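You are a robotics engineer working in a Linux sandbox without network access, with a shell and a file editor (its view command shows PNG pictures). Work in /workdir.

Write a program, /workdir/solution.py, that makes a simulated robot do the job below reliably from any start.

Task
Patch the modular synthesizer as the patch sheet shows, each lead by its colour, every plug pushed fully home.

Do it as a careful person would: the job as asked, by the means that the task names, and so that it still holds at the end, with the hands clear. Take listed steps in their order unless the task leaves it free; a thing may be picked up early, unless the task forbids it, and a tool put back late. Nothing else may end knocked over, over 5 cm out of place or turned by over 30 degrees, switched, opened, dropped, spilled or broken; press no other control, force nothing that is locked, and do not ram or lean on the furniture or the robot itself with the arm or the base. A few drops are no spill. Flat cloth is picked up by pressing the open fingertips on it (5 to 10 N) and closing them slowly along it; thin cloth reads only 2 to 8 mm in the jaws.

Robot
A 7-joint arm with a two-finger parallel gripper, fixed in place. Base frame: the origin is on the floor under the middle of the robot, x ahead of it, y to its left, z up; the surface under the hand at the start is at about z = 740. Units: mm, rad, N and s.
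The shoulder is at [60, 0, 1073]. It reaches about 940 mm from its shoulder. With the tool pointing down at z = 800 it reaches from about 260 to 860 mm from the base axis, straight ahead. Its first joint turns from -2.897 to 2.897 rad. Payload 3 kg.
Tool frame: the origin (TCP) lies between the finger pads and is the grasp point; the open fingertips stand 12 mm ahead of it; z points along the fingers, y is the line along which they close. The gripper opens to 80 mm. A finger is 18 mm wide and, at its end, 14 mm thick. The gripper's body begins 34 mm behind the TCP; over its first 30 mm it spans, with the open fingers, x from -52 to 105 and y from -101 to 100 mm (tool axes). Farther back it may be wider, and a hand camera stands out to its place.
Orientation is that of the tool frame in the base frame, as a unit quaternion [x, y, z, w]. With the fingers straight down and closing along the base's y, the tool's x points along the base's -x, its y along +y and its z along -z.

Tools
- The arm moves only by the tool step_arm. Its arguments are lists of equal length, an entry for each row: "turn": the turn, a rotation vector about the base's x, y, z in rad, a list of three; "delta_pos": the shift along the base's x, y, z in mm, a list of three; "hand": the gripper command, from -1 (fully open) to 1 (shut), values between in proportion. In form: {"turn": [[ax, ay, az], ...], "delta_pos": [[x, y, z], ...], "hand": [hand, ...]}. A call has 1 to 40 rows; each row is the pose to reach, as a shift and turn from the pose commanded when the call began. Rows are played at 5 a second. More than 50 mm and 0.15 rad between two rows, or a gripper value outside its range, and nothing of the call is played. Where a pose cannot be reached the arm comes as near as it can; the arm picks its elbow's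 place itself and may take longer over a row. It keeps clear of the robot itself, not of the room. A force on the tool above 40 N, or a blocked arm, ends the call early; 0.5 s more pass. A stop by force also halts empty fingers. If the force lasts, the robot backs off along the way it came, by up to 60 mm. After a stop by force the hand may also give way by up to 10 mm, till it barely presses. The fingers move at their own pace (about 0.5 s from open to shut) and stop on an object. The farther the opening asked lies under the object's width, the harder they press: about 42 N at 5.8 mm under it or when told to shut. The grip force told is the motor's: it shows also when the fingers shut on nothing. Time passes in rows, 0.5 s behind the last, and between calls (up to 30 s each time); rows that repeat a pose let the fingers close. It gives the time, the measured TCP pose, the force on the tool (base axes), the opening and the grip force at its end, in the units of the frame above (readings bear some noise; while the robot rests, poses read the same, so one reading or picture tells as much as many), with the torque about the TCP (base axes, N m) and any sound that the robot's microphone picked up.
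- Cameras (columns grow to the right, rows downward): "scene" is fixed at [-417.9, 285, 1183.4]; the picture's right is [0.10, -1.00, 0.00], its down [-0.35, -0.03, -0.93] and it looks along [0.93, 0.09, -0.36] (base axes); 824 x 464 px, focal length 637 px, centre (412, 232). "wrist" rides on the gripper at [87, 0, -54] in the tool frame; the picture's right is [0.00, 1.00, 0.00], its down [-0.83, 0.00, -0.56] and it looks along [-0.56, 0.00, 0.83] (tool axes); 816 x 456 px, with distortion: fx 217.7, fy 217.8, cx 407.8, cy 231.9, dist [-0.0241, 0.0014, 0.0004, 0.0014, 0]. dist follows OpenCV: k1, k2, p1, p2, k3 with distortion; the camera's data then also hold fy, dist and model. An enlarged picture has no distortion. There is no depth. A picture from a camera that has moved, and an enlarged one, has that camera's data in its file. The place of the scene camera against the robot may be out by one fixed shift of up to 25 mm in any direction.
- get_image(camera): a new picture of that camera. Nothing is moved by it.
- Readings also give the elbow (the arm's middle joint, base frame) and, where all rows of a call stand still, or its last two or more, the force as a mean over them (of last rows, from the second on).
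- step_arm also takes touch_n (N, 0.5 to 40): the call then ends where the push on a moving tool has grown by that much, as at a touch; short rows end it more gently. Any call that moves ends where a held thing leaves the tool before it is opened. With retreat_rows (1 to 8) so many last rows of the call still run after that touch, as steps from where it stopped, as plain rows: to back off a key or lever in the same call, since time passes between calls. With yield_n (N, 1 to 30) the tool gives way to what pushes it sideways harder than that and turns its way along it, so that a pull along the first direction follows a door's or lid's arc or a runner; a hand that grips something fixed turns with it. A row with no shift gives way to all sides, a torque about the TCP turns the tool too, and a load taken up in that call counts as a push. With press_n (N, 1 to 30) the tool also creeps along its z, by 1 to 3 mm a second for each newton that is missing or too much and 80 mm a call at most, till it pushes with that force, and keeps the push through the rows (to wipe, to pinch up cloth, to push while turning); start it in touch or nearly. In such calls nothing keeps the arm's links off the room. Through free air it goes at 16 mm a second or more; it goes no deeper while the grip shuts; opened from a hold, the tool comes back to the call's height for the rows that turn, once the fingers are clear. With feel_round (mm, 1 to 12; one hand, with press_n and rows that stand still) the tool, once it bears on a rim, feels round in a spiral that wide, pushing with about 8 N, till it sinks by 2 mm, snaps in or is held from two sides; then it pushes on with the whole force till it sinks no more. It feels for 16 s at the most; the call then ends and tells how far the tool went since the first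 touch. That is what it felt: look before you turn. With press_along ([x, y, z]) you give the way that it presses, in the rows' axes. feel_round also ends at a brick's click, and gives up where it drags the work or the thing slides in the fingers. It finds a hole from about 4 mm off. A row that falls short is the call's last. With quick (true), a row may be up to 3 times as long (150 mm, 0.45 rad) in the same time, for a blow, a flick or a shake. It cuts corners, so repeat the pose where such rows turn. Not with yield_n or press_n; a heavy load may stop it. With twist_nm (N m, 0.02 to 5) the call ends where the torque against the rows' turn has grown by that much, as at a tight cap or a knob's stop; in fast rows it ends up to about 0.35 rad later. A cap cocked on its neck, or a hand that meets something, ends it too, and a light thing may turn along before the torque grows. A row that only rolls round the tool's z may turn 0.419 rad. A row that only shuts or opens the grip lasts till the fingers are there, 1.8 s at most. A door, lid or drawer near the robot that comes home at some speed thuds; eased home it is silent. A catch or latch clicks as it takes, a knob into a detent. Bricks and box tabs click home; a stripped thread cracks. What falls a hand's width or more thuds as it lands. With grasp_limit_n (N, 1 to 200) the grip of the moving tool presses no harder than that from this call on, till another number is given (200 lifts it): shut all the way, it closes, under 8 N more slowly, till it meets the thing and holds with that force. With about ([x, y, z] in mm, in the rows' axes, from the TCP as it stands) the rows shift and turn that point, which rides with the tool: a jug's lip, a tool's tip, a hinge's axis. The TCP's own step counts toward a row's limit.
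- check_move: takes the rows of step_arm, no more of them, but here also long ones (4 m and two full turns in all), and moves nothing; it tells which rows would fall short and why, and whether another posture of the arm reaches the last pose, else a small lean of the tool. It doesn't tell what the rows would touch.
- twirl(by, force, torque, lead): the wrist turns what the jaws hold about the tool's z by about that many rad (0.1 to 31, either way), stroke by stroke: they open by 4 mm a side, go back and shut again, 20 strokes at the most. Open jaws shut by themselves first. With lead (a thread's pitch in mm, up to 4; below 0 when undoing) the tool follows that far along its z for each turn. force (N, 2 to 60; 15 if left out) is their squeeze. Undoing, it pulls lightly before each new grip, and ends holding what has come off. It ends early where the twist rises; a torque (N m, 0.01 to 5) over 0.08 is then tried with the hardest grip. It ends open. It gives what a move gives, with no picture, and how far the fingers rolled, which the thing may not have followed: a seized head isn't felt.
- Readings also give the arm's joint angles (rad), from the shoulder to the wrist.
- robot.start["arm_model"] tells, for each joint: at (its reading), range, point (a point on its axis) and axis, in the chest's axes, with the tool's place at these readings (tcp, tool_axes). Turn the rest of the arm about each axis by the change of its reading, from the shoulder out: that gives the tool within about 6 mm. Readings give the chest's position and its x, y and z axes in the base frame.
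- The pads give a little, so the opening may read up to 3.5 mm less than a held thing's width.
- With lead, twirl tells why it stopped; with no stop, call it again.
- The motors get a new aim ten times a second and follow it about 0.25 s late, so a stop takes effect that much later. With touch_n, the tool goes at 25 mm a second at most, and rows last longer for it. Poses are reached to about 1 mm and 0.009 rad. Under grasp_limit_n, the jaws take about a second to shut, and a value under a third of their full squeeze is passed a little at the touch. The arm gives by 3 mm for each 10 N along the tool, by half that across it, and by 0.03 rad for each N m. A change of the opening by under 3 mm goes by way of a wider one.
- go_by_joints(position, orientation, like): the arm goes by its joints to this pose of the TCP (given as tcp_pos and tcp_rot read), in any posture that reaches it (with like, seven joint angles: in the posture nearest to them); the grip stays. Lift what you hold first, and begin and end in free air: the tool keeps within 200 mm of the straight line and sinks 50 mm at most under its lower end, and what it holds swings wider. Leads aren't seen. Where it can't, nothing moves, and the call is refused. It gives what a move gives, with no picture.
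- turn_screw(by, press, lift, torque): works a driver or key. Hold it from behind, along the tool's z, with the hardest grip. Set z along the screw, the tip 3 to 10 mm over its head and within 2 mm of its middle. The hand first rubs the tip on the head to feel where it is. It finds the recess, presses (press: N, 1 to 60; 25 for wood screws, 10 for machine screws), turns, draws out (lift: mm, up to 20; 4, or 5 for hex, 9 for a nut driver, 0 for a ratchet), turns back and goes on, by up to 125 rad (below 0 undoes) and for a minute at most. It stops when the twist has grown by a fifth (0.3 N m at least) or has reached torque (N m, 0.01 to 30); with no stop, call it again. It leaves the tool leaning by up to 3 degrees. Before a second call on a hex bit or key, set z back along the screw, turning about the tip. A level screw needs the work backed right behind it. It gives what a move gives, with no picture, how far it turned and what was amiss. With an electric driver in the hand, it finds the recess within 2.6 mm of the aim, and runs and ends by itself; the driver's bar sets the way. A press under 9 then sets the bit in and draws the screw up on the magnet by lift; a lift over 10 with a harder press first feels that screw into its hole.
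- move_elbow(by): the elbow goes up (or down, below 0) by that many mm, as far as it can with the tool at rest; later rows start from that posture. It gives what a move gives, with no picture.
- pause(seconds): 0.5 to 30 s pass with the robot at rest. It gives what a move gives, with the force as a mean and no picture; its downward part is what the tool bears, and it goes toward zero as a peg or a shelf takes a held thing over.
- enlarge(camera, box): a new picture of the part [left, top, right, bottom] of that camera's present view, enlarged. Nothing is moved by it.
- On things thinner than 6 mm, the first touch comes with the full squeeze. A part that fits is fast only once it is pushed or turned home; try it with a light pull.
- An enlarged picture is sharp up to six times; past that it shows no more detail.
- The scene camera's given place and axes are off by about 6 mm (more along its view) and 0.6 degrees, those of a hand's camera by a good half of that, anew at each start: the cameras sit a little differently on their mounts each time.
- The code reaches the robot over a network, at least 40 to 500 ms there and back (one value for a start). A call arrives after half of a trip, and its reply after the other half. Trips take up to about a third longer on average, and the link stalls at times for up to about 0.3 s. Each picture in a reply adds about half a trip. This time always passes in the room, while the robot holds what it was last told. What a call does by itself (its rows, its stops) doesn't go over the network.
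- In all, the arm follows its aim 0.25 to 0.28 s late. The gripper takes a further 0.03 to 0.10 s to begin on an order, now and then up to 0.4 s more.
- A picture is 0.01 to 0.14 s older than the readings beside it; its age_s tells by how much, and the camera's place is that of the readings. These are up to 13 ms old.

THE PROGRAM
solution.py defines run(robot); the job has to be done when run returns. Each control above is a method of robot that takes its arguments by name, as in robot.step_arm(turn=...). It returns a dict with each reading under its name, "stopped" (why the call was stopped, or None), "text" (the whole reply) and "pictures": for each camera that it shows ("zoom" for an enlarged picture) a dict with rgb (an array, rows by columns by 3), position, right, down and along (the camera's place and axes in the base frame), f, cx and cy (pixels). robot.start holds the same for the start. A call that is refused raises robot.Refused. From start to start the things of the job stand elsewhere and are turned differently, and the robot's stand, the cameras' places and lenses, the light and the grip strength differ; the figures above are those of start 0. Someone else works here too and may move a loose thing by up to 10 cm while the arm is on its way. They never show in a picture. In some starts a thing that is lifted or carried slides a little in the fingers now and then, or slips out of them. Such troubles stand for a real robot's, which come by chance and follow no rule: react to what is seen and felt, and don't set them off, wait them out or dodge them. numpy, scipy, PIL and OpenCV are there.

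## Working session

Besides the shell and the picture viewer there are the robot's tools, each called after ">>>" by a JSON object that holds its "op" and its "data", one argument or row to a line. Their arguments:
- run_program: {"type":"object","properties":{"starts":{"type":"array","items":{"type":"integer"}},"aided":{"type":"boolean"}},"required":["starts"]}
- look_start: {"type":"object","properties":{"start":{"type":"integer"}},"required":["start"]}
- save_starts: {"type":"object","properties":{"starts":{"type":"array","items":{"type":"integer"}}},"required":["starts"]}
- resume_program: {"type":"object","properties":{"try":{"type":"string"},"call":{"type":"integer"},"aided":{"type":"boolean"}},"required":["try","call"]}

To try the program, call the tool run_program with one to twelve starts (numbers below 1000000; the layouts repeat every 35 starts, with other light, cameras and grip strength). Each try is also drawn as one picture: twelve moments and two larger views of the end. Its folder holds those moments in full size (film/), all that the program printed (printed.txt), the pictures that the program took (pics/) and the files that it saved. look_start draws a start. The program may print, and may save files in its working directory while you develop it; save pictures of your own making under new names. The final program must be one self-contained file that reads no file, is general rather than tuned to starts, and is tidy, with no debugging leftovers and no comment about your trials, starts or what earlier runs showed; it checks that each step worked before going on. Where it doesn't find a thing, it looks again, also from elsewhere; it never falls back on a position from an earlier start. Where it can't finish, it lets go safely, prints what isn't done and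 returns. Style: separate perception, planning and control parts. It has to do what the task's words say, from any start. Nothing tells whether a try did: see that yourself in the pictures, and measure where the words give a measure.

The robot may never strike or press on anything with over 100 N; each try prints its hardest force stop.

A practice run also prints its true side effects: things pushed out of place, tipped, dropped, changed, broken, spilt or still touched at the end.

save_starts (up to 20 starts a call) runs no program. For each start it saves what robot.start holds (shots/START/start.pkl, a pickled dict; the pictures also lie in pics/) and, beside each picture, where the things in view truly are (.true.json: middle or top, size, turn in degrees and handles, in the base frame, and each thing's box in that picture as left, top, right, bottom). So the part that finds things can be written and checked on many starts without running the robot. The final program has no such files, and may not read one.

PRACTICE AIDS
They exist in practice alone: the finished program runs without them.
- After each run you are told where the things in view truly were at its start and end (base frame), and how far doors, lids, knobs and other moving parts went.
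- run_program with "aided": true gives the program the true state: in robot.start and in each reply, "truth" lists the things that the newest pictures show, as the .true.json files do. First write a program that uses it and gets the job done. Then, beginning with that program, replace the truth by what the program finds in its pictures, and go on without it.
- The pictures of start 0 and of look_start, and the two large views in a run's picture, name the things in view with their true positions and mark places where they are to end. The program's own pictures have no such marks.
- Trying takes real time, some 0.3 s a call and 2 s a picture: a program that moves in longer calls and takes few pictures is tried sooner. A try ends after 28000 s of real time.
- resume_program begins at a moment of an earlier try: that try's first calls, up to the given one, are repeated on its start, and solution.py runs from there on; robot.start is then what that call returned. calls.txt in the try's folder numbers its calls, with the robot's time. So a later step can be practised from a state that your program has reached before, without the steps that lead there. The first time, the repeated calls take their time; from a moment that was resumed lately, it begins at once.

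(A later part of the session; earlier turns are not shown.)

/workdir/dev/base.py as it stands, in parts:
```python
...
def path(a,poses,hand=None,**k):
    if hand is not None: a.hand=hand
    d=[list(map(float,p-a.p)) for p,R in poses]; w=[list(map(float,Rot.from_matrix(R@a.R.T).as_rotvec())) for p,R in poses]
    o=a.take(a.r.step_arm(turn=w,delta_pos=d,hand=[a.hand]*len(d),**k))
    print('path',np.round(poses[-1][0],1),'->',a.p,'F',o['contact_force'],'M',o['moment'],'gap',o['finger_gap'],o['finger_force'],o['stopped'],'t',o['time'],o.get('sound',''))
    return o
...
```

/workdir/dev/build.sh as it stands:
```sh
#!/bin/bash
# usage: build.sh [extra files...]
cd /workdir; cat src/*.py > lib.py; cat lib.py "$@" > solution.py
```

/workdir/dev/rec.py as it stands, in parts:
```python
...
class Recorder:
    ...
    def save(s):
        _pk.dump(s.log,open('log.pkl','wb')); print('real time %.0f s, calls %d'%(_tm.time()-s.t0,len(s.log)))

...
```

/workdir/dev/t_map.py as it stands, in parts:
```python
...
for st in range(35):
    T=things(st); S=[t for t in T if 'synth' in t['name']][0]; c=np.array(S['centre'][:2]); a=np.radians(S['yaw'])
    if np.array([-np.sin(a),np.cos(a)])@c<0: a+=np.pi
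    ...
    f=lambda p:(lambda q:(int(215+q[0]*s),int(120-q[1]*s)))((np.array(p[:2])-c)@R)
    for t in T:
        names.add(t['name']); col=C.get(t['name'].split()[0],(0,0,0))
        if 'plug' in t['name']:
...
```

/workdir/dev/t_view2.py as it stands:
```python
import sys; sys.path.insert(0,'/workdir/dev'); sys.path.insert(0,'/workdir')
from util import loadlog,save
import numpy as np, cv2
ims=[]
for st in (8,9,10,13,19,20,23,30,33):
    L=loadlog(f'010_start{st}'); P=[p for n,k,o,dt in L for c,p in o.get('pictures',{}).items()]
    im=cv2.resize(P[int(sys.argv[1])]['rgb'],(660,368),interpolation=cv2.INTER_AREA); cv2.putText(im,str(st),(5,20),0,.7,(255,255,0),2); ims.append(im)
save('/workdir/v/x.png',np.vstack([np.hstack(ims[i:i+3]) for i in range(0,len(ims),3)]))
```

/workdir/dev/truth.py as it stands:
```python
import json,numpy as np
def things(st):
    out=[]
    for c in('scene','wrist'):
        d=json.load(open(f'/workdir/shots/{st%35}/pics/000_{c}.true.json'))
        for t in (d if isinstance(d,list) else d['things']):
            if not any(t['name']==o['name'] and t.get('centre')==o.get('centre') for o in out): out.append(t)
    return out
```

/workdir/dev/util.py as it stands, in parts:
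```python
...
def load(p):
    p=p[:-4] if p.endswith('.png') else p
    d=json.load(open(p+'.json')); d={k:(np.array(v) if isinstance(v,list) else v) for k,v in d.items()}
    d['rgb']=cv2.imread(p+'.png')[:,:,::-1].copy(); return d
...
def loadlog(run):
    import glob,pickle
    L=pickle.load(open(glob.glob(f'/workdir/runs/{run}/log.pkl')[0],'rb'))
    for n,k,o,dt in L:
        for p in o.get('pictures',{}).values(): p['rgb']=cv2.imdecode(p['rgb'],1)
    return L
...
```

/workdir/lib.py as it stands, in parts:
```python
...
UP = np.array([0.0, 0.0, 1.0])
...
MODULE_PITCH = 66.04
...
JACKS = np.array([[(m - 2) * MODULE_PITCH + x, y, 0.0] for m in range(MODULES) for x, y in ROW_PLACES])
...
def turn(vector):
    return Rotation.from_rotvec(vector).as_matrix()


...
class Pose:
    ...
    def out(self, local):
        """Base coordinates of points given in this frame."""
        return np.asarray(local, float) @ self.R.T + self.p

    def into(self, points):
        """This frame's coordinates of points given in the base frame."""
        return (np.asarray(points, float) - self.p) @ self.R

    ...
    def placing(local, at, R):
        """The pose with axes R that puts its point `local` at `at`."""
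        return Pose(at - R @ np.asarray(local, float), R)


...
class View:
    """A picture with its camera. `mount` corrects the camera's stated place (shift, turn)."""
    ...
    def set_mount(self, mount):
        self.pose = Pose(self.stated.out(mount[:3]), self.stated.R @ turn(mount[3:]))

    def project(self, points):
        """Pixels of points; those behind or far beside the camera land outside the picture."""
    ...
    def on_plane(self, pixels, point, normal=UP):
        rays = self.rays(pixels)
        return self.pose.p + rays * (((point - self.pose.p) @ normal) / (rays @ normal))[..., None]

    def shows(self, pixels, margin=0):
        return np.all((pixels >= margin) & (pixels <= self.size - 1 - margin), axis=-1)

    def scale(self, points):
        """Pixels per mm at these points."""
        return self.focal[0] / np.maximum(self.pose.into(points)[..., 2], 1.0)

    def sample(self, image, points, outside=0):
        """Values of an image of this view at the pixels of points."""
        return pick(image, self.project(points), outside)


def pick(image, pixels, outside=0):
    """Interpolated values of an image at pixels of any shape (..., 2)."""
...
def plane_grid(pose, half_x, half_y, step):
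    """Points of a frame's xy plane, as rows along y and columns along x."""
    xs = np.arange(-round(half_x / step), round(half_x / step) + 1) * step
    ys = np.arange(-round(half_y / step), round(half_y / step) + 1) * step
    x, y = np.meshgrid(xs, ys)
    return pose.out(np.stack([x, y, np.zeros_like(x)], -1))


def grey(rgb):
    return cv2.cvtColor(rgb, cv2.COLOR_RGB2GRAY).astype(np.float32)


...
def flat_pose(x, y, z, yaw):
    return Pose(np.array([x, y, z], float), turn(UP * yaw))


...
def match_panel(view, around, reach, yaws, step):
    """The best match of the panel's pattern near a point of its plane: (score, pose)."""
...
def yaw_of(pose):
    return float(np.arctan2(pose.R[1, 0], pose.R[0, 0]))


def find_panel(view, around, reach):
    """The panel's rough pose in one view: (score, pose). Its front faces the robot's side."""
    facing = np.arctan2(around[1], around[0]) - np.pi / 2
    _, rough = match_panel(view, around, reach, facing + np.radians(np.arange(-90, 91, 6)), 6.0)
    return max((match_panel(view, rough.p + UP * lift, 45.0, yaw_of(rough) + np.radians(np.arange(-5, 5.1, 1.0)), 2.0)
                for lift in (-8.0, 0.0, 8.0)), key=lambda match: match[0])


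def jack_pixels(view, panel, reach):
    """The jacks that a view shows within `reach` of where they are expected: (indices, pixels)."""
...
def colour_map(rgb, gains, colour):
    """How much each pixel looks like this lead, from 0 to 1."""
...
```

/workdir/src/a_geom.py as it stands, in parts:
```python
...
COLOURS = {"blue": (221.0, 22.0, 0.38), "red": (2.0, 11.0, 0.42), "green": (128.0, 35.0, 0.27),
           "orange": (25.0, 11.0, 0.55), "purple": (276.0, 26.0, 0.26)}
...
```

View /workdir/v/x.png

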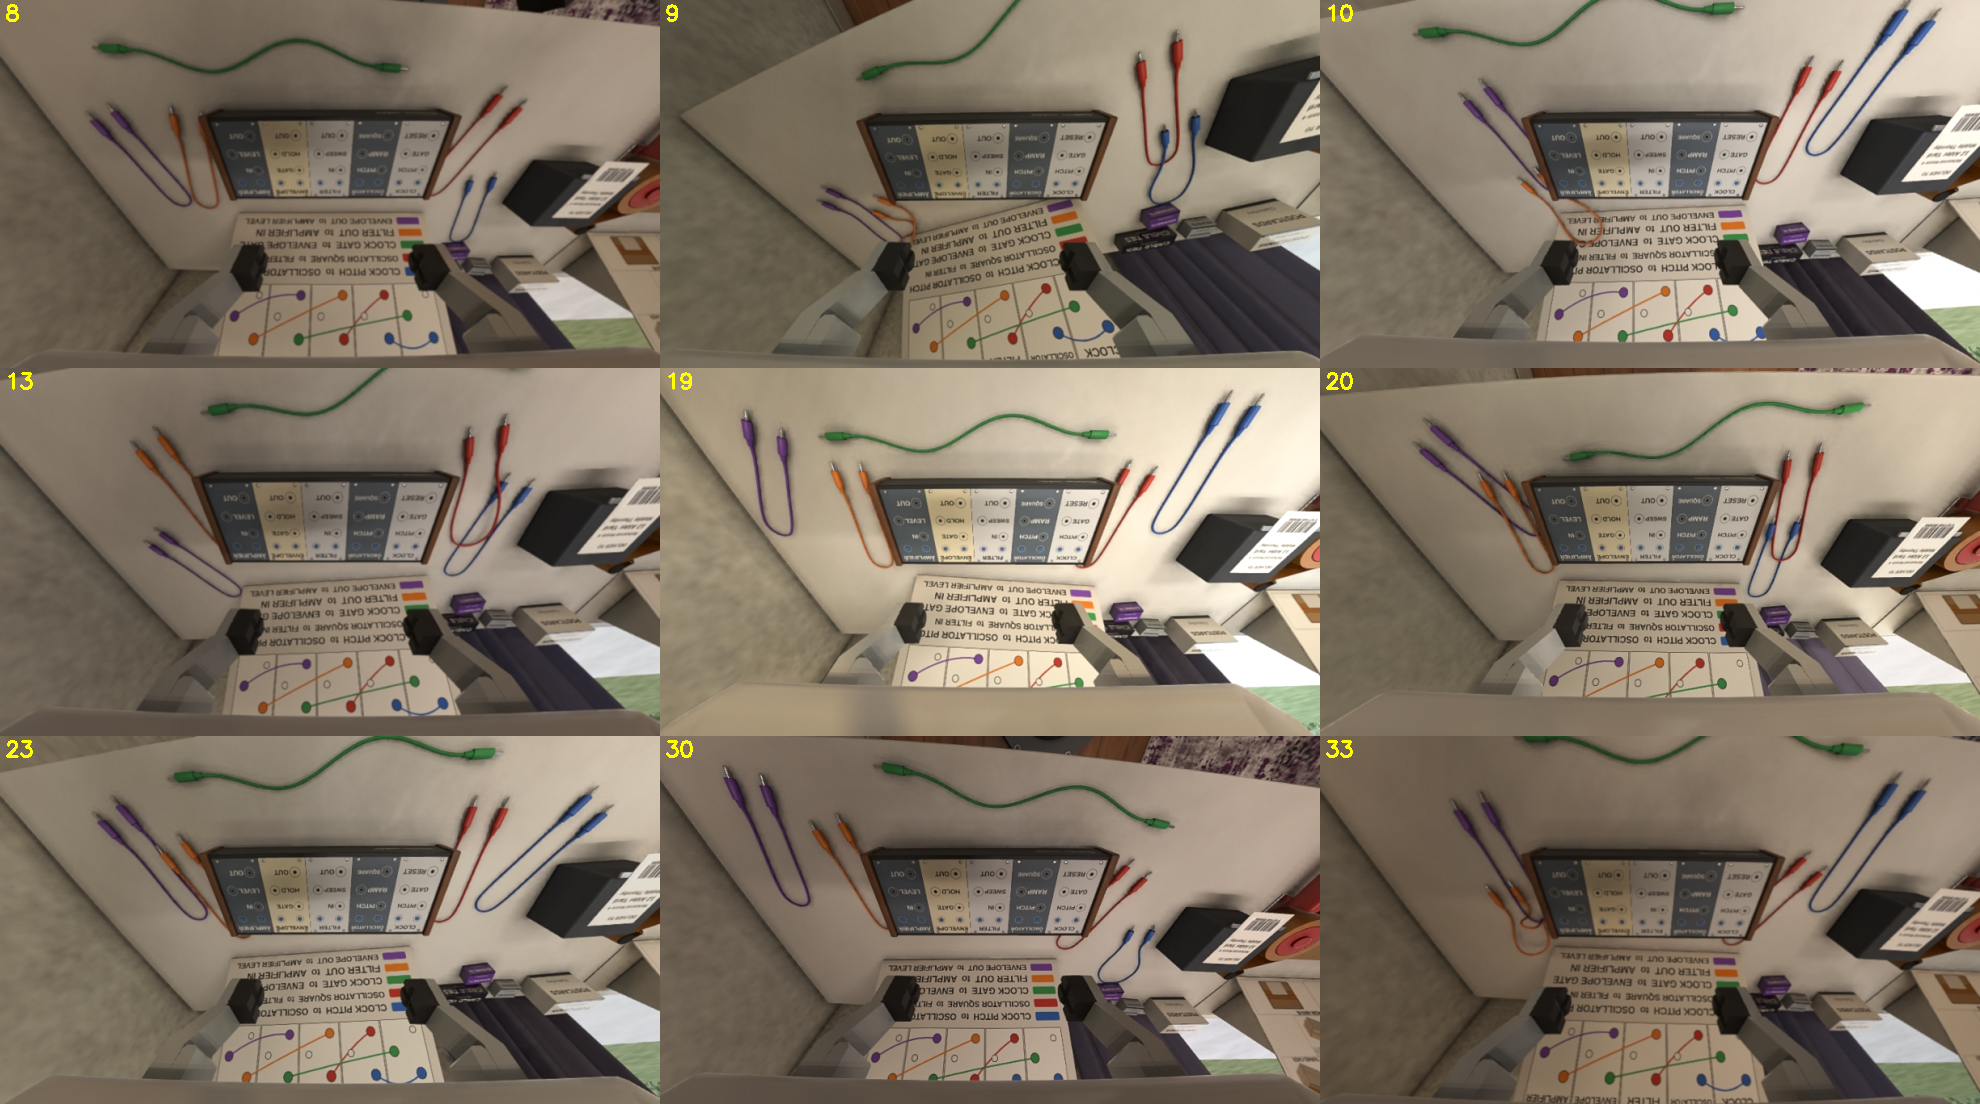

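```bash
cd /workdir && head -c 300 dev/rough.json; echo; python3 - <<'EOF'
import re
s=open('/workdir/dev/t_map.py').read()
s=s.replace("S=[t for t in T if 'synth' in t['name']][0]; c=np.array(S['centre'][:2]); a=np.radians(S['yaw'])","r=json.load(open('dev/rough.json')); r=r[str(st)] if isinstance(r,dict) else r[st]; c=np.array(r[:2]); a=r[-1] if abs(r[-1])<7 else np.radians(r[-1])")
s=s.replace("    for t in T:\n","    cv2.rectangle(im,(215-75,120-31),(215+75,120+31),(0,0,0),1)\n    for t in T:\n",1)
open('/workdir/dev/t_map.py','w').write(s)
EOF
python3 dev/t_map.py
```

```text
{"0": [[0.92, [505.0, 353.0, 792.0], -49], [0.92, [482.0, 346.0, 784.0], -49]], "1": [[0.94, [440.0, 217.0, 792.0], -50], [0.94, [437.0, 238.0, 792.0], -49]], "2": [[0.91, [585.0, 377.0, 800.0], -48], [0.96, [542.0, 382.0, 792.0], -49]], "3": [[0.94, [546.0, 239.0, 800.0], -49], [0.93, [503.0, 224.0Traceback (most recent call last):
  File "/workdir/dev/t_map.py", line 6, in <module>
    T=things(st); r=json.load(open('dev/rough.json')); r=r[str(st)] if isinstance(r,dict) else r[st]; c=np.array(r[:2]); a=r[-1] if abs(r[-1])<7 else np.radians(r[-1])
                                                                                                        ~~~~~~~~^^^^^^^
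ValueError: setting an array element with a sequence. The requested array has an inhomogeneous shape after 2 dimensions. The detected shape was (2, 3) + inhomogeneous part.
```

View /workdir/v/x.png

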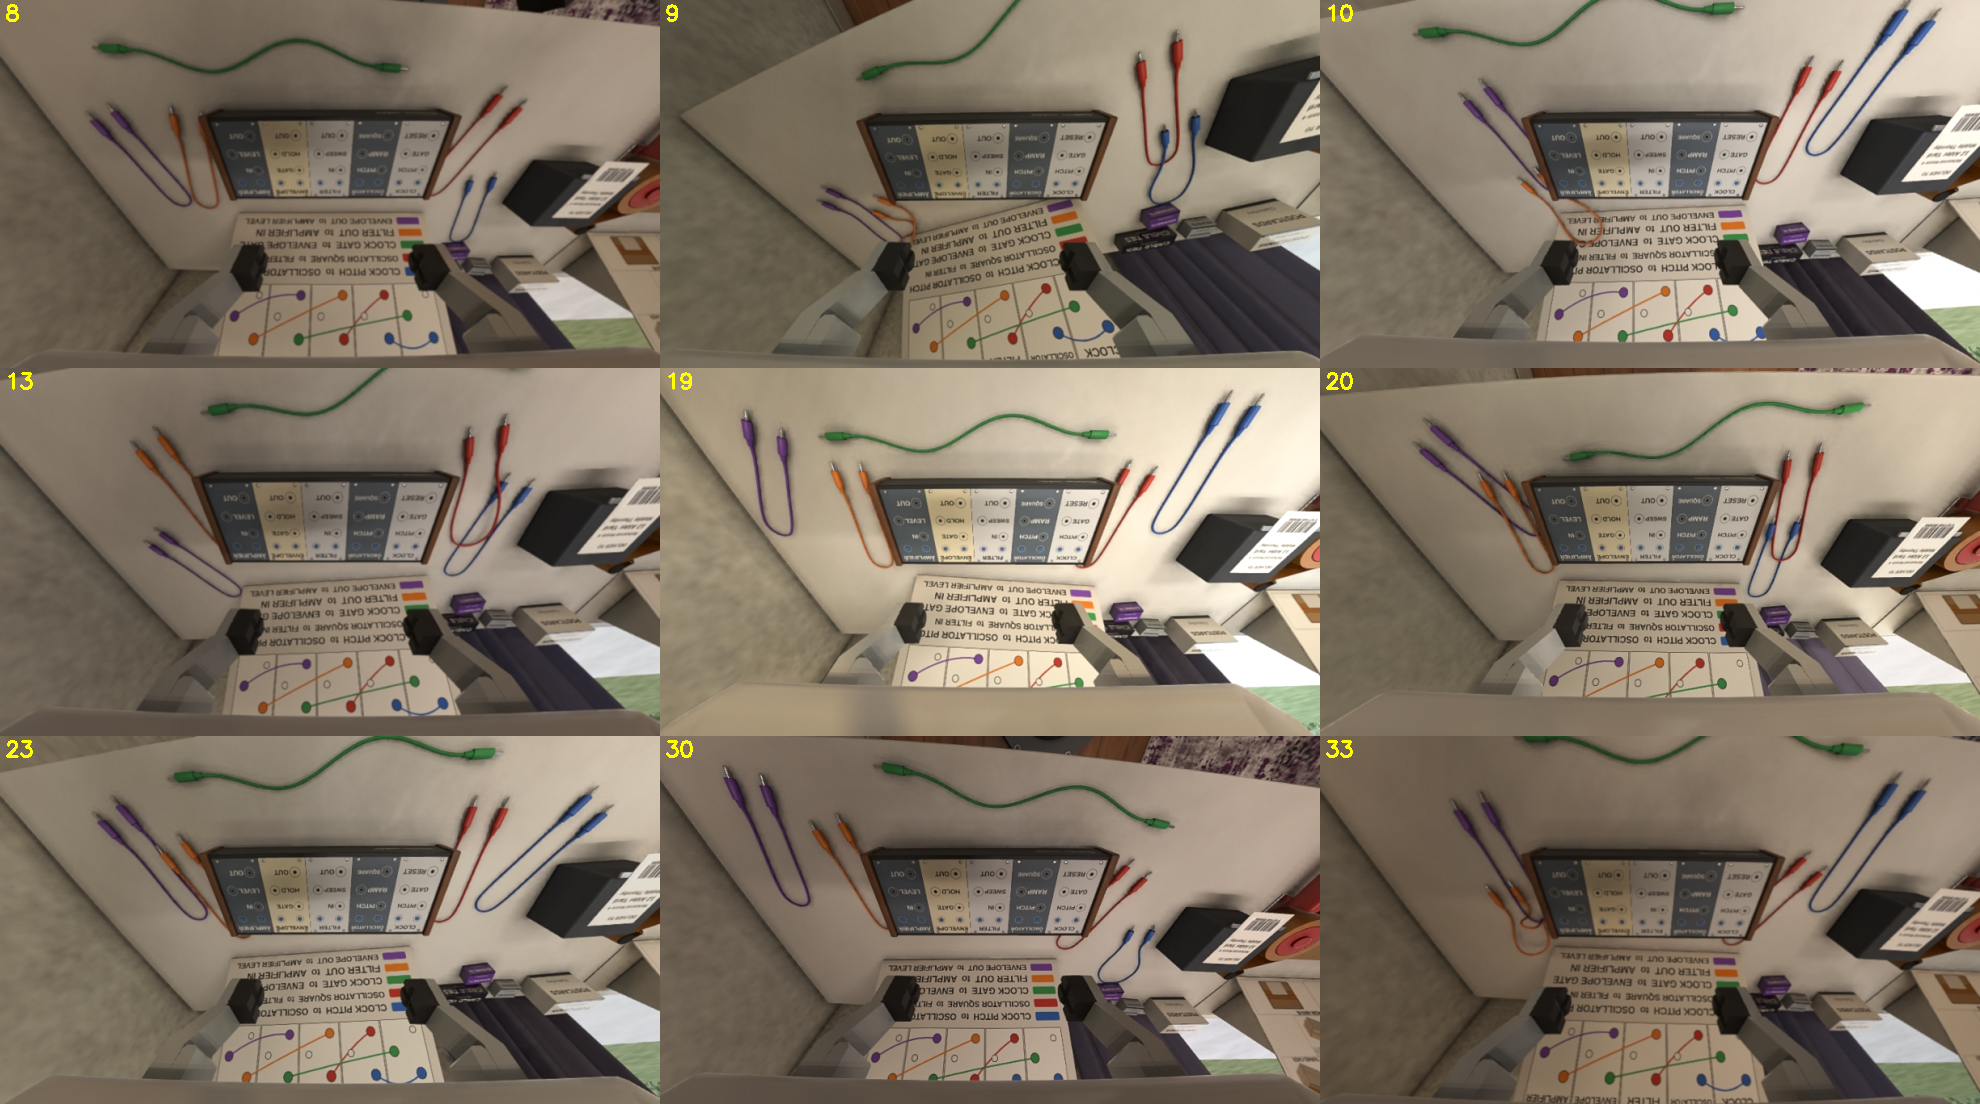

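```bash
cd /workdir && sed -i 's/c=np.array(r\[:2\]); a=r\[-1\] if abs(r\[-1\])<7 else np.radians(r\[-1\])/r=r[1]; c=np.array(r[1][:2]); a=np.radians(r[2])/' dev/t_map.py && python3 dev/t_map.py | cut -c1-260
```

```text
{'blue patch lead', 'orange patch plug', 'green patch plug', 'green patch lead', 'label feeder', 'purple patch plug', 'patch sheet', 'modular synthesizer', 'red patch lead', 'address label', 'blue patch plug', 'red patch plug', 'orange patch lead', 'purple pat
{'name': 'modular synthesizer', 'centre': [451.0, 387.0, 768.0], 'size': [358.0, 146.0, 56.0], 'yaw': -60.0, 'tilt': 0, 'foot_top_z': [740.0, 796.0], 'box': [281, 240, 521, 336]}
```

View /workdir/v/x.png

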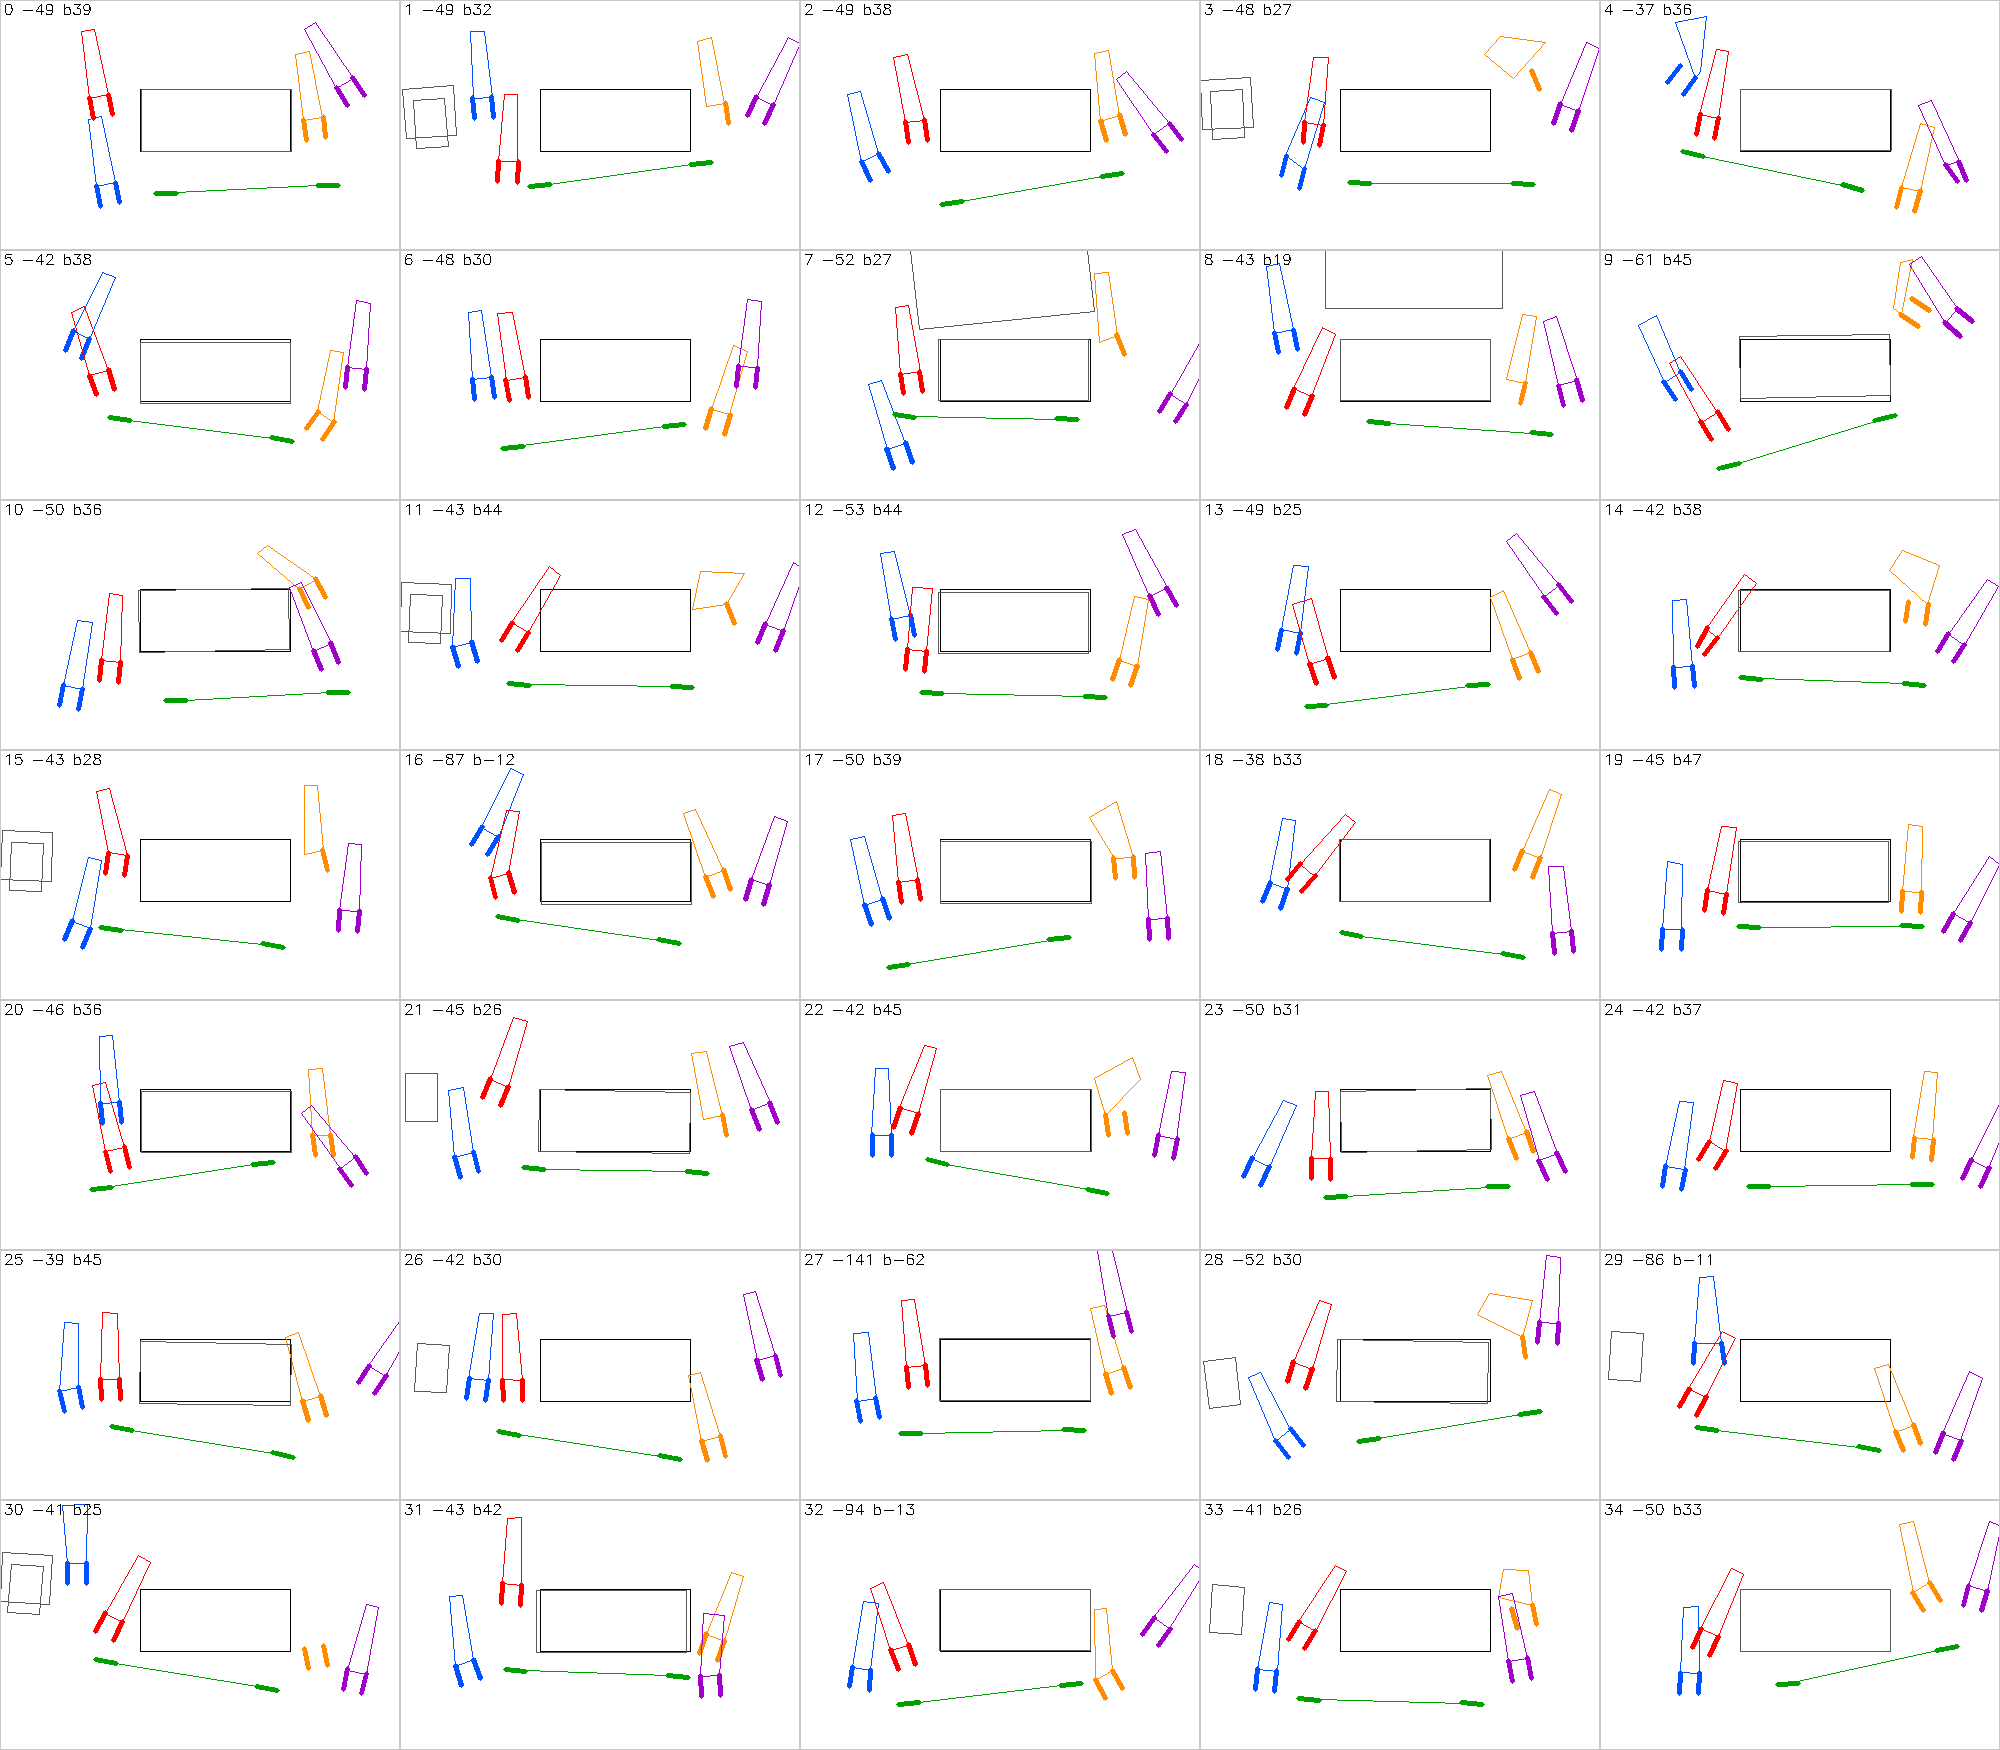

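```bash
cd /workdir && cat >> src/c_panel.py <<'EOF'


def jack_misses(view, panel, indices, pixels):
    """How far, in mm, the seen jacks lie from those of a panel at this pose."""
    points = panel.out(JACKS[indices])
    return ((view.project(points) - pixels) / view.scale(points)[:, None]).ravel()


def sight_jacks(view, panel):
    """The jacks in a view of a panel that is known to some 30 mm: (indices, pixels)."""
    _, near = match_panel(view, panel.p, 30.0, yaw_of(panel) + np.radians([-2, -1, 0, 1, 2]), 2.0)
    return jack_pixels(view, near, 7.0)


def calibrate(views, panel):
    """Fits the panel's pose and the hand camera's mount to the jacks in several views.

    Gives both, and the median miss in mm.
    """
    def misses(x):
        for view in views:
            view.set_mount(x[4:])
        return np.concatenate([jack_misses(view, flat_pose(*x[:4]), *seen) for view, seen in zip(views, sightings)]
                              + [0.02 * x[4:7], 10.0 * x[7:]])

    x = np.r_[panel.p, yaw_of(panel), np.zeros(6)]
    sightings = [sight_jacks(view, panel) for view in views]
    for _ in range(2):
        if sum(len(indices) >= 4 for indices, _ in sightings) < 3:
            return panel, np.zeros(6), np.inf
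        x = least_squares(misses, x, loss="cauchy", f_scale=0.4, x_scale=[1, 1, 1, 0.005] + [1] * 3 + [0.005] * 3).x
        miss = float(np.median(np.abs(misses(x))))
        sightings = [jack_pixels(view, flat_pose(*x[:4]), 4.0) for view in views]
    return flat_pose(*x[:4]), x[4:], miss


def track_panel(view, panel, reach=5.0):
    """The panel slid on the table to where this view shows its jacks, or None if it shows too few."""
    indices, pixels = jack_pixels(view, panel, reach)
    if len(indices) < 2:
        return None
    seen = panel.into(view.on_plane(pixels, panel.p))[:, :2]
    own = JACKS[indices, :2]
    offsets = seen - own
    agree = np.linalg.norm(offsets[:, None] - offsets[None], axis=-1) < 0.8 + 0.015 * np.linalg.norm(own[:, None] - own[None], axis=-1)
    group = agree[np.argmax(agree.sum(1))]
    if group.sum() < max(2, len(indices) / 2):
        return None
    centre = own[group].mean(0)
    arms, shifts = own[group] - centre, offsets[group] - offsets[group].mean(0)
    angle = np.sum(arms[:, 0] * shifts[:, 1] - arms[:, 1] * shifts[:, 0]) / (np.sum(arms ** 2) + 60.0 ** 2)
    return Pose.placing([*centre, 0.0], panel.out([*seen[group].mean(0), 0.0]), panel.R @ turn(UP * angle))


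def white_gains(view, panel):
    """Gains that make the light modules grey."""
    x, y = np.meshgrid(np.linspace(-28, 28, 15), np.linspace(-55, 25, 15))
    points = np.concatenate([np.stack([x + (m - 2) * MODULE_PITCH, y, 0 * x], -1).reshape(-1, 3) for m in (0, 2)])
    pixels = view.project(panel.out(points))
    colour = np.median(pick(view.rgb, pixels[view.shows(pixels)]), axis=0)
    return colour.mean() / colour
EOF
cat dev/t_col.py | head -30
cat > dev/sv.py <<'EOF'
import sys; sys.path.insert(0,'/workdir/dev'); sys.path.insert(0,'/workdir')
from util import loadlog,save
from lib import *
import time,pickle,os
np.set_printoptions(precision=3,suppress=True,linewidth=160)
STARTS=(4,8,9,10,13,19,20,23,30,33)
def survey(st):
    L=loadlog(f'010_start{st}'); s=L[0][2]
    P=[p for n,k,o,dt in L[1:] for c,p in o.get('pictures',{}).items()]
    f=f'/workdir/dev/cal{st}.pkl'
    zs=[View(P[i]) for i in(1,3,6,8)]
    if not os.path.exists(f):
        t=time.time(); sc,R=find_panel(View(s['pictures']['wrist']),np.r_[s['tcp_pos'][:2],792],500); R.p[2]=792
        panel,m,miss=calibrate(zs,R); print(st,panel.p,np.degrees(yaw_of(panel)),m,miss,[len(jack_pixels(z,panel,3)[0]) for z in zs],'%.1fs'%(time.time()-t))
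        pickle.dump((panel.p,panel.R,m),open(f,'wb'))
    p,R,m=pickle.load(open(f,'rb')); panel=Pose(p,R)
    V=[View(p,m) for p in P]
    return dict(panel=panel,mount=m,wide=[V[i] for i in(0,2,5,7)],zoom=[V[i] for i in(1,3,6,8)],sheet=V[4],start=View(s['pictures']['wrist'],m),scene=View(s['pictures']['scene']),gains=white_gains(V[1],panel))
if __name__=='__main__':
    for st in STARTS: print(survey(st)['gains'])
EOF
dev/build.sh; python3 dev/sv.py
```

```text
import sys,pickle,json; sys.path.insert(0,'/workdir')
from lib import *
np.set_printoptions(precision=2,suppress=True,linewidth=160)
rough=json.load(open('dev/rough.json'))
def hs(c):
    c=np.array(c,float); x=c[0]-(c[1]+c[2])/2; y=(c[1]-c[2])*.866
    return np.degrees(np.arctan2(y,x)),(c.max()-c.min())/(c.max()+8),c.max()
S={}; W=[]
for i in range(35):
    s=pickle.load(open(f'shots/{i}/start.pkl','rb')); V=View(s['pictures']['wrist'])
    _,p,yw=rough[str(i)][1]; P=flat_pose(*p,np.radians(yw))
    def med(x,y,hx,hy,z=0):
        g=plane_grid(Pose(P.out([x,y,z]),P.R),hx,hy,2); return np.median(V.sample(V.rgb,g).reshape(-1,3),0)
    w=med(0,-10,22,45); W.append(w); gain=w.mean()/w
    def add(n,c): h=hs(c*gain); S.setdefault(n,[]).append((h[0],h[1],h[2]/w.mean()))
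    add('dark',med(-66,-10,22,45)); add('cream',med(66,-10,22,45)); add('cheek',med(-173,0,2,40,4)); add('table',med(0,-105,100,10,-52))
    for t in json.load(open(f'shots/{i}/pics/000_wrist.true.json'))['things']:
        if 'plug' in t['name'] and 'box' in t:
            l,tp,r,b=t['box']; px=V.rgb[max(tp-1,0):b+1,max(l-1,0):r+1].reshape(-1,3)*gain
            if len(px)<150: continue
            H=np.array([hs(c) for c in px]); n=t['name'].split()[0]
            ok=(np.abs((H[:,0]-HUES[n]+180)%360-180)<30)&(H[:,1]>.3)
            if ok.sum()>30:
                k=np.argsort(-H[ok,1])[:ok.sum()//2]; add(n,np.median(px[ok][k],0)/gain)
W=np.array(W); print('white',W.min(0),W.max(0),(W[:,0]/W[:,2]).min(),(W[:,0]/W[:,2]).max())
for n,a in S.items(): print(n,len(a),*[np.percentile(np.array(a)[:,k],[0,10,50,90,100]) for k in range(3)])
4 [570.122 360.95  792.689] -37.08621322195342 [ 0.462  2.356  0.495  0.002 -0.007  0.   ] 0.06196090705389722 [15, 15, 6, 5] 0.5s
[0.956 1.    1.049]
8 [513.28  156.669 792.537] -42.95512387451751 [-5.085 -0.475  6.156  0.002  0.004  0.004] 0.059221903882620955 [15, 15, 6, 5] 0.5s
[0.927 1.    1.086]
9 [450.819 386.852 791.965] -60.3085505577256 [ 1.565  0.191  9.315 -0.007  0.001 -0.001] 0.0498971379470308 [15, 15, 5, 6] 0.5s
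[0.929 0.98  1.106]
10 [563.738 366.355 792.504] -49.40609097369533 [1.644 0.781 2.367 0.003 0.003 0.002] 0.048779402802348305 [15, 15, 6, 4] 0.5s
[0.958 0.996 1.051]
13 [553.004 217.095 793.157] -49.051080502540465 [-1.916  1.883  5.188  0.005 -0.002  0.002] 0.047271585398356325 [15, 14, 6, 4] 0.5s
[0.941 0.998 1.069]
19 [461.362 444.295 791.972] -44.69165838708393 [ 0.062  1.354 -6.1    0.004  0.003 -0.005] 0.029837373320307472 [15, 15, 6, 6] 0.5s
[0.942 0.992 1.075]
20 [529.33  340.822 792.45 ] -45.828386216055144 [-1.812  2.129 -0.569  0.001 -0.004  0.001] 0.045272193511996864 [15, 15, 6, 5] 0.5s
[0.936 0.991 1.084]
23 [457.029 234.128 792.681] -49.31781867828062 [-1.174 -0.829  2.773 -0.    -0.001 -0.001] 0.03312247762082846 [15, 15, 6, 3] 0.5s
[0.944 0.996 1.068]
30 [508.376 218.192 791.988] -41.44179141575493 [ 0.375  1.083  4.576 -0.     0.001  0.003] 0.030661436253124497 [15, 15, 6, 5] 0.5s
[0.928 1.007 1.076]
33 [637.034 293.871 793.109] -41.58774431317067 [ 4.55  -3.019  5.886  0.008  0.003 -0.003] 0.03588967779561349 [15, 14, 6, 5] 0.5s
[0.899 1.    1.126]
```

```bash
cd /workdir && python3 dev/t_view2.py 6
```

```text
(no output)
```

View /workdir/v/x.png

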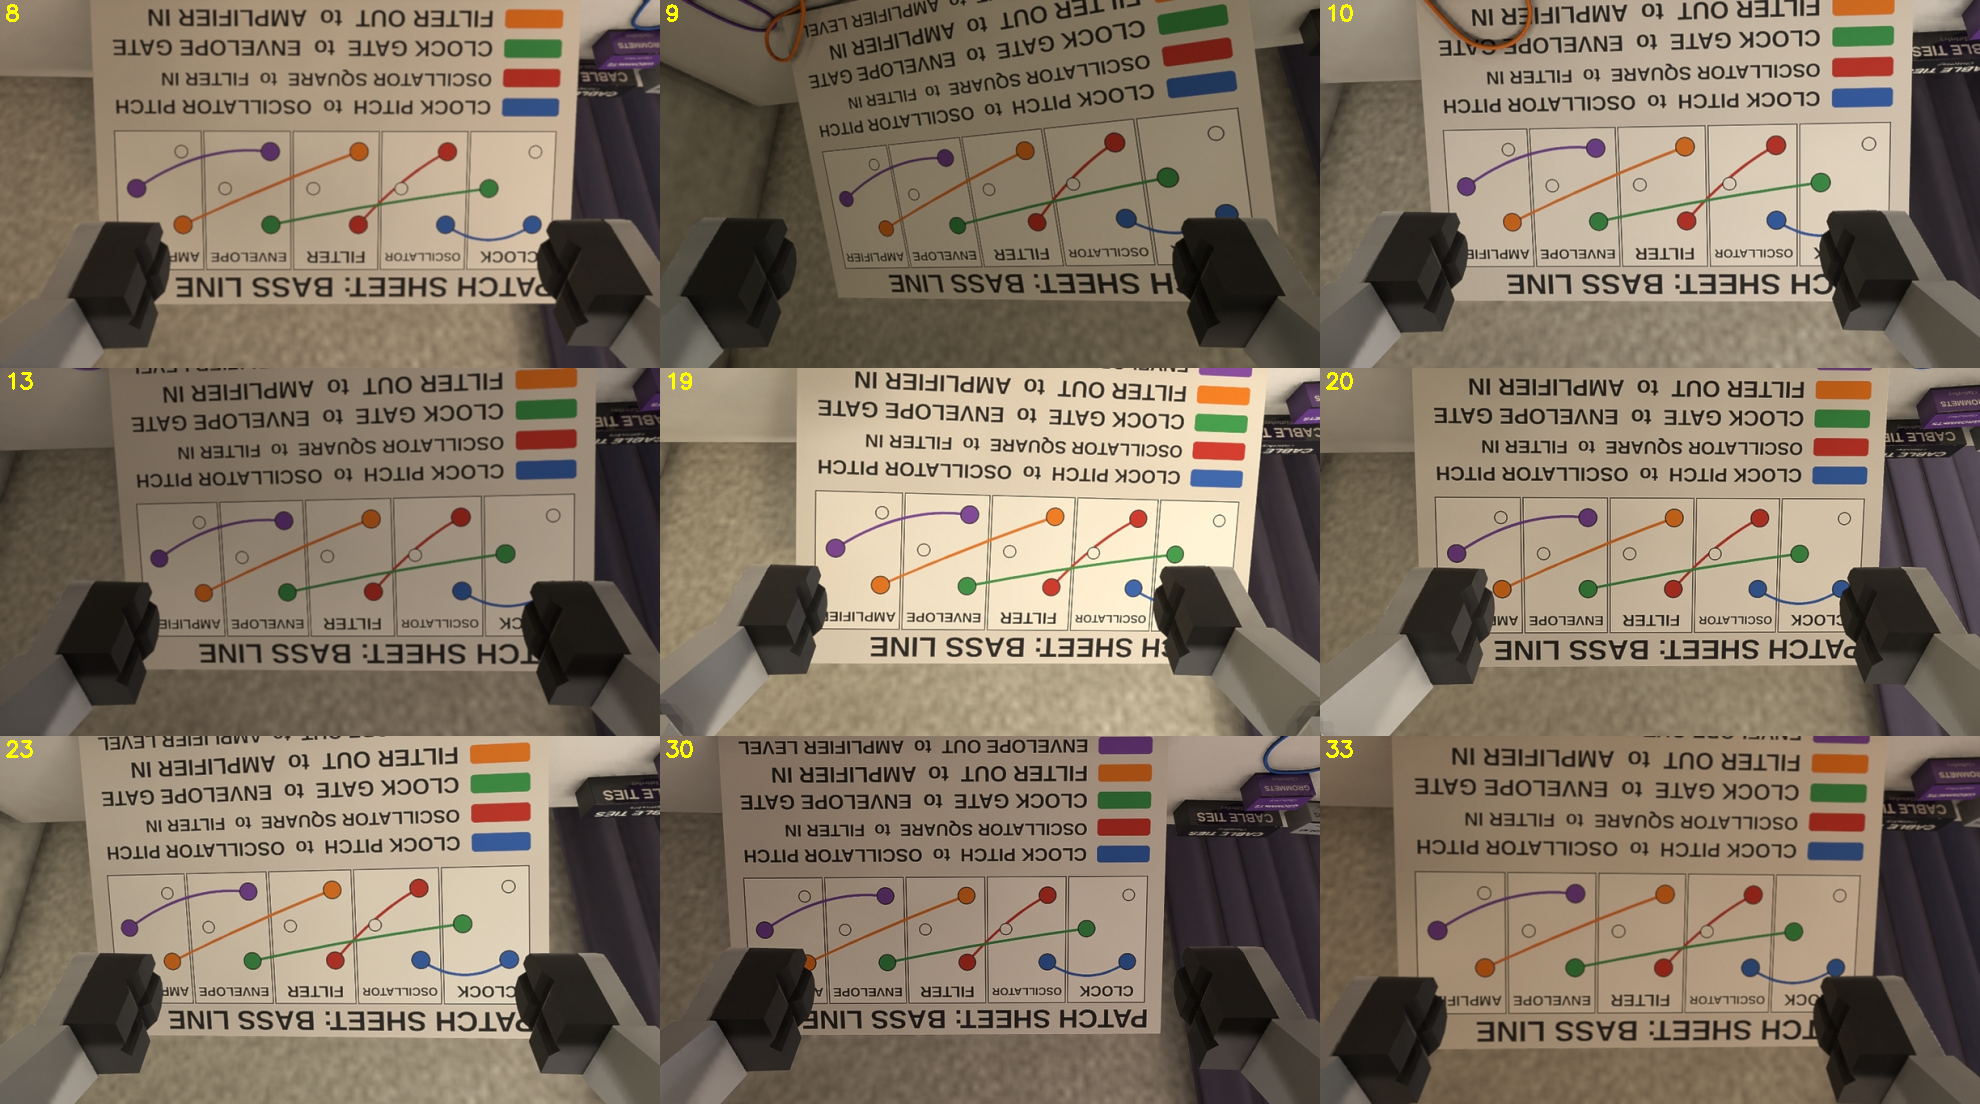

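```bash
cd /workdir && cat > dev/t_sheet0.py <<'EOF'
from sv import *
from truth import things
for st in (7,8): print([t for t in things(st) if 'sheet' in t['name']])
ims=[]
for st in (30,8,23,4):
    S=survey(st); P=S['panel']; A=S['sheet']; others=[S['wide'][0],S['zoom'][2],S['zoom'][3],S['wide'][3],S['wide'][2]]
    def frame(x): 
        R=P.R@turn(UP*x[1])@turn([x[2],0,0]); return Pose(P.out([0,x[0],-52]),R)
    ga=grey(A.rgb)
    def cost(x):
        g=plane_grid(Pose(frame(x).out([0,130,0]),frame(x).R),170,110,1.0); a=A.sample(ga,g,np.nan); c=0
        for o in others:
            b=o.sample(grey(o.rgb),g,np.nan); m=np.isfinite(a+b)
            if m.sum()>3000:
                hp=lambda z:(lambda z:cv2.GaussianBlur(z,(0,0),1.5)-cv2.GaussianBlur(z,(0,0),8))(np.nan_to_num(z,nan=np.nanmean(z)))
                c+=np.corrcoef(hp(a)[m],hp(b)[m])[0,1]
        return -c
    from scipy.optimize import minimize
    best=min(((cost([v,y,1.08]),v,y) for v in range(90,200,6) for y in np.radians(np.arange(-15,15,3))))
    r=minimize(cost,[best[1],best[2],1.08],method='Nelder-Mead',options=dict(initial_simplex=np.array([best[1],best[2],1.08])+np.vstack([np.zeros(3),np.diag([4,.03,.05])])))
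    print(st,r.x[0],np.degrees(r.x[1:]),r.fun)
    F=frame(r.x); g=plane_grid(Pose(F.out([0,150,0]),F.R),250,170,.5)[::-1]
    im=np.where(A.shows(A.project(g))[...,None],A.sample(A.rgb,g),S['wide'][1].sample(S['wide'][1].rgb,g)).copy()
    for x in range(-240,241,20): cv2.line(im,(500+2*x,0),(500+2*x,8),(255,255,0)); cv2.putText(im,str(x),(488+2*x,20),0,.35,(255,255,0))
    for y in range(0,320,20): cv2.line(im,(0,640-2*y),(8,640-2*y),(255,255,0)); cv2.putText(im,str(y),(10,644-2*y),0,.35,(255,255,0))
    ims.append(im)
    if st in(30,23):
      for c in COLOURS:
        m=cv2.morphologyEx((colour_map(im,S['gains'],c)>.5).astype(np.uint8),cv2.MORPH_OPEN,np.ones((9,9)))
        n,l,s,ce=cv2.connectedComponentsWithStats(m); print(c,[((round((x-500)/2,1),round((640-y)/2,1)),(k[2]/2,k[3]/2)) for (x,y),k in zip(ce[1:],s[1:]) if abs(x-500)<420].__repr__().replace('np.float64',''))
save('v/x.png',np.vstack([np.hstack(ims[:2]),np.hstack(ims[2:])]))
EOF
python3 dev/t_sheet0.py
```

```text
[{'name': 'patch sheet', 'centre': [693.0, 401.0, 873.0], 'size': [420.0, 193.0, 265.0], 'yaw': -46.0, 'tilt': 0, 'foot_top_z': [740.0, 1005.0], 'box': [91, 104, 346, 324]}]
[{'name': 'patch sheet', 'centre': [676.0, 337.0, 873.0], 'size': [420.0, 193.0, 265.0], 'yaw': -43.0, 'tilt': 0, 'foot_top_z': [740.0, 1005.0], 'box': [143, 98, 394, 344]}]
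30 178.1163403332508 [ 1.123 59.596] -4.724601425654009
blue [(((-126.2), (232.9)), ((15.0), (15.0))), (((-48.7), (232.8)), ((15.0), (15.0))), (((-120.8), (127.0)), ((49.0), (15.5)))]
red [(((29.7), (232.6)), ((16.0), (16.0))), (((-48.7), (166.4)), ((16.0), (16.0))), (((-120.8), (101.2)), ((50.0), (16.0)))]
green [(((108.1), (232.6)), ((15.5), (15.5))), (((-86.5), (199.6)), ((15.5), (15.5))), (((-121.1), (75.6)), ((49.5), (16.0)))]
orange [(((184.3), (232.9)), ((11.0), (15.0))), (((29.6), (166.2)), ((16.0), (16.0))), (((-121.1), (50.1)), ((49.5), (16.0)))]
purple [(((107.8), (166.0)), ((15.5), (15.5))), (((-121.1), (24.7)), ((49.5), (16.0)))]
8 144.12236410344406 [ 0.146 60.107] -4.813424554752681
23 154.70278991403347 [ 5.21  60.324] -4.811369625798142
blue [(((-146.4), (232.1)), ((14.5), (14.5))), (((-69.1), (232.1)), ((14.5), (14.5))), (((-141.0), (126.6)), ((49.5), (15.5)))]
red [(((8.9), (231.9)), ((15.5), (15.5))), (((-69.0), (166.1)), ((15.5), (15.5))), (((-141.0), (101.0)), ((49.5), (15.5)))]
green [(((86.8), (231.9)), ((16.0), (15.5))), (((-106.6), (199.1)), ((15.5), (15.5))), (((-141.0), (75.5)), ((49.5), (15.5)))]
orange [(((164.6), (231.9)), ((15.5), (15.5))), (((9.0), (166.0)), ((15.5), (15.5))), (((-141.1), (50.0)), ((49.5), (15.5)))]
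purple [(((204.7), (198.8)), ((15.0), (15.0))), (((86.8), (166.0)), ((15.0), (15.5))), (((-141.2), (24.6)), ((49.0), (15.5)))]
4 132.07830471620468 [-11.649  59.958] -4.704770486223398
```

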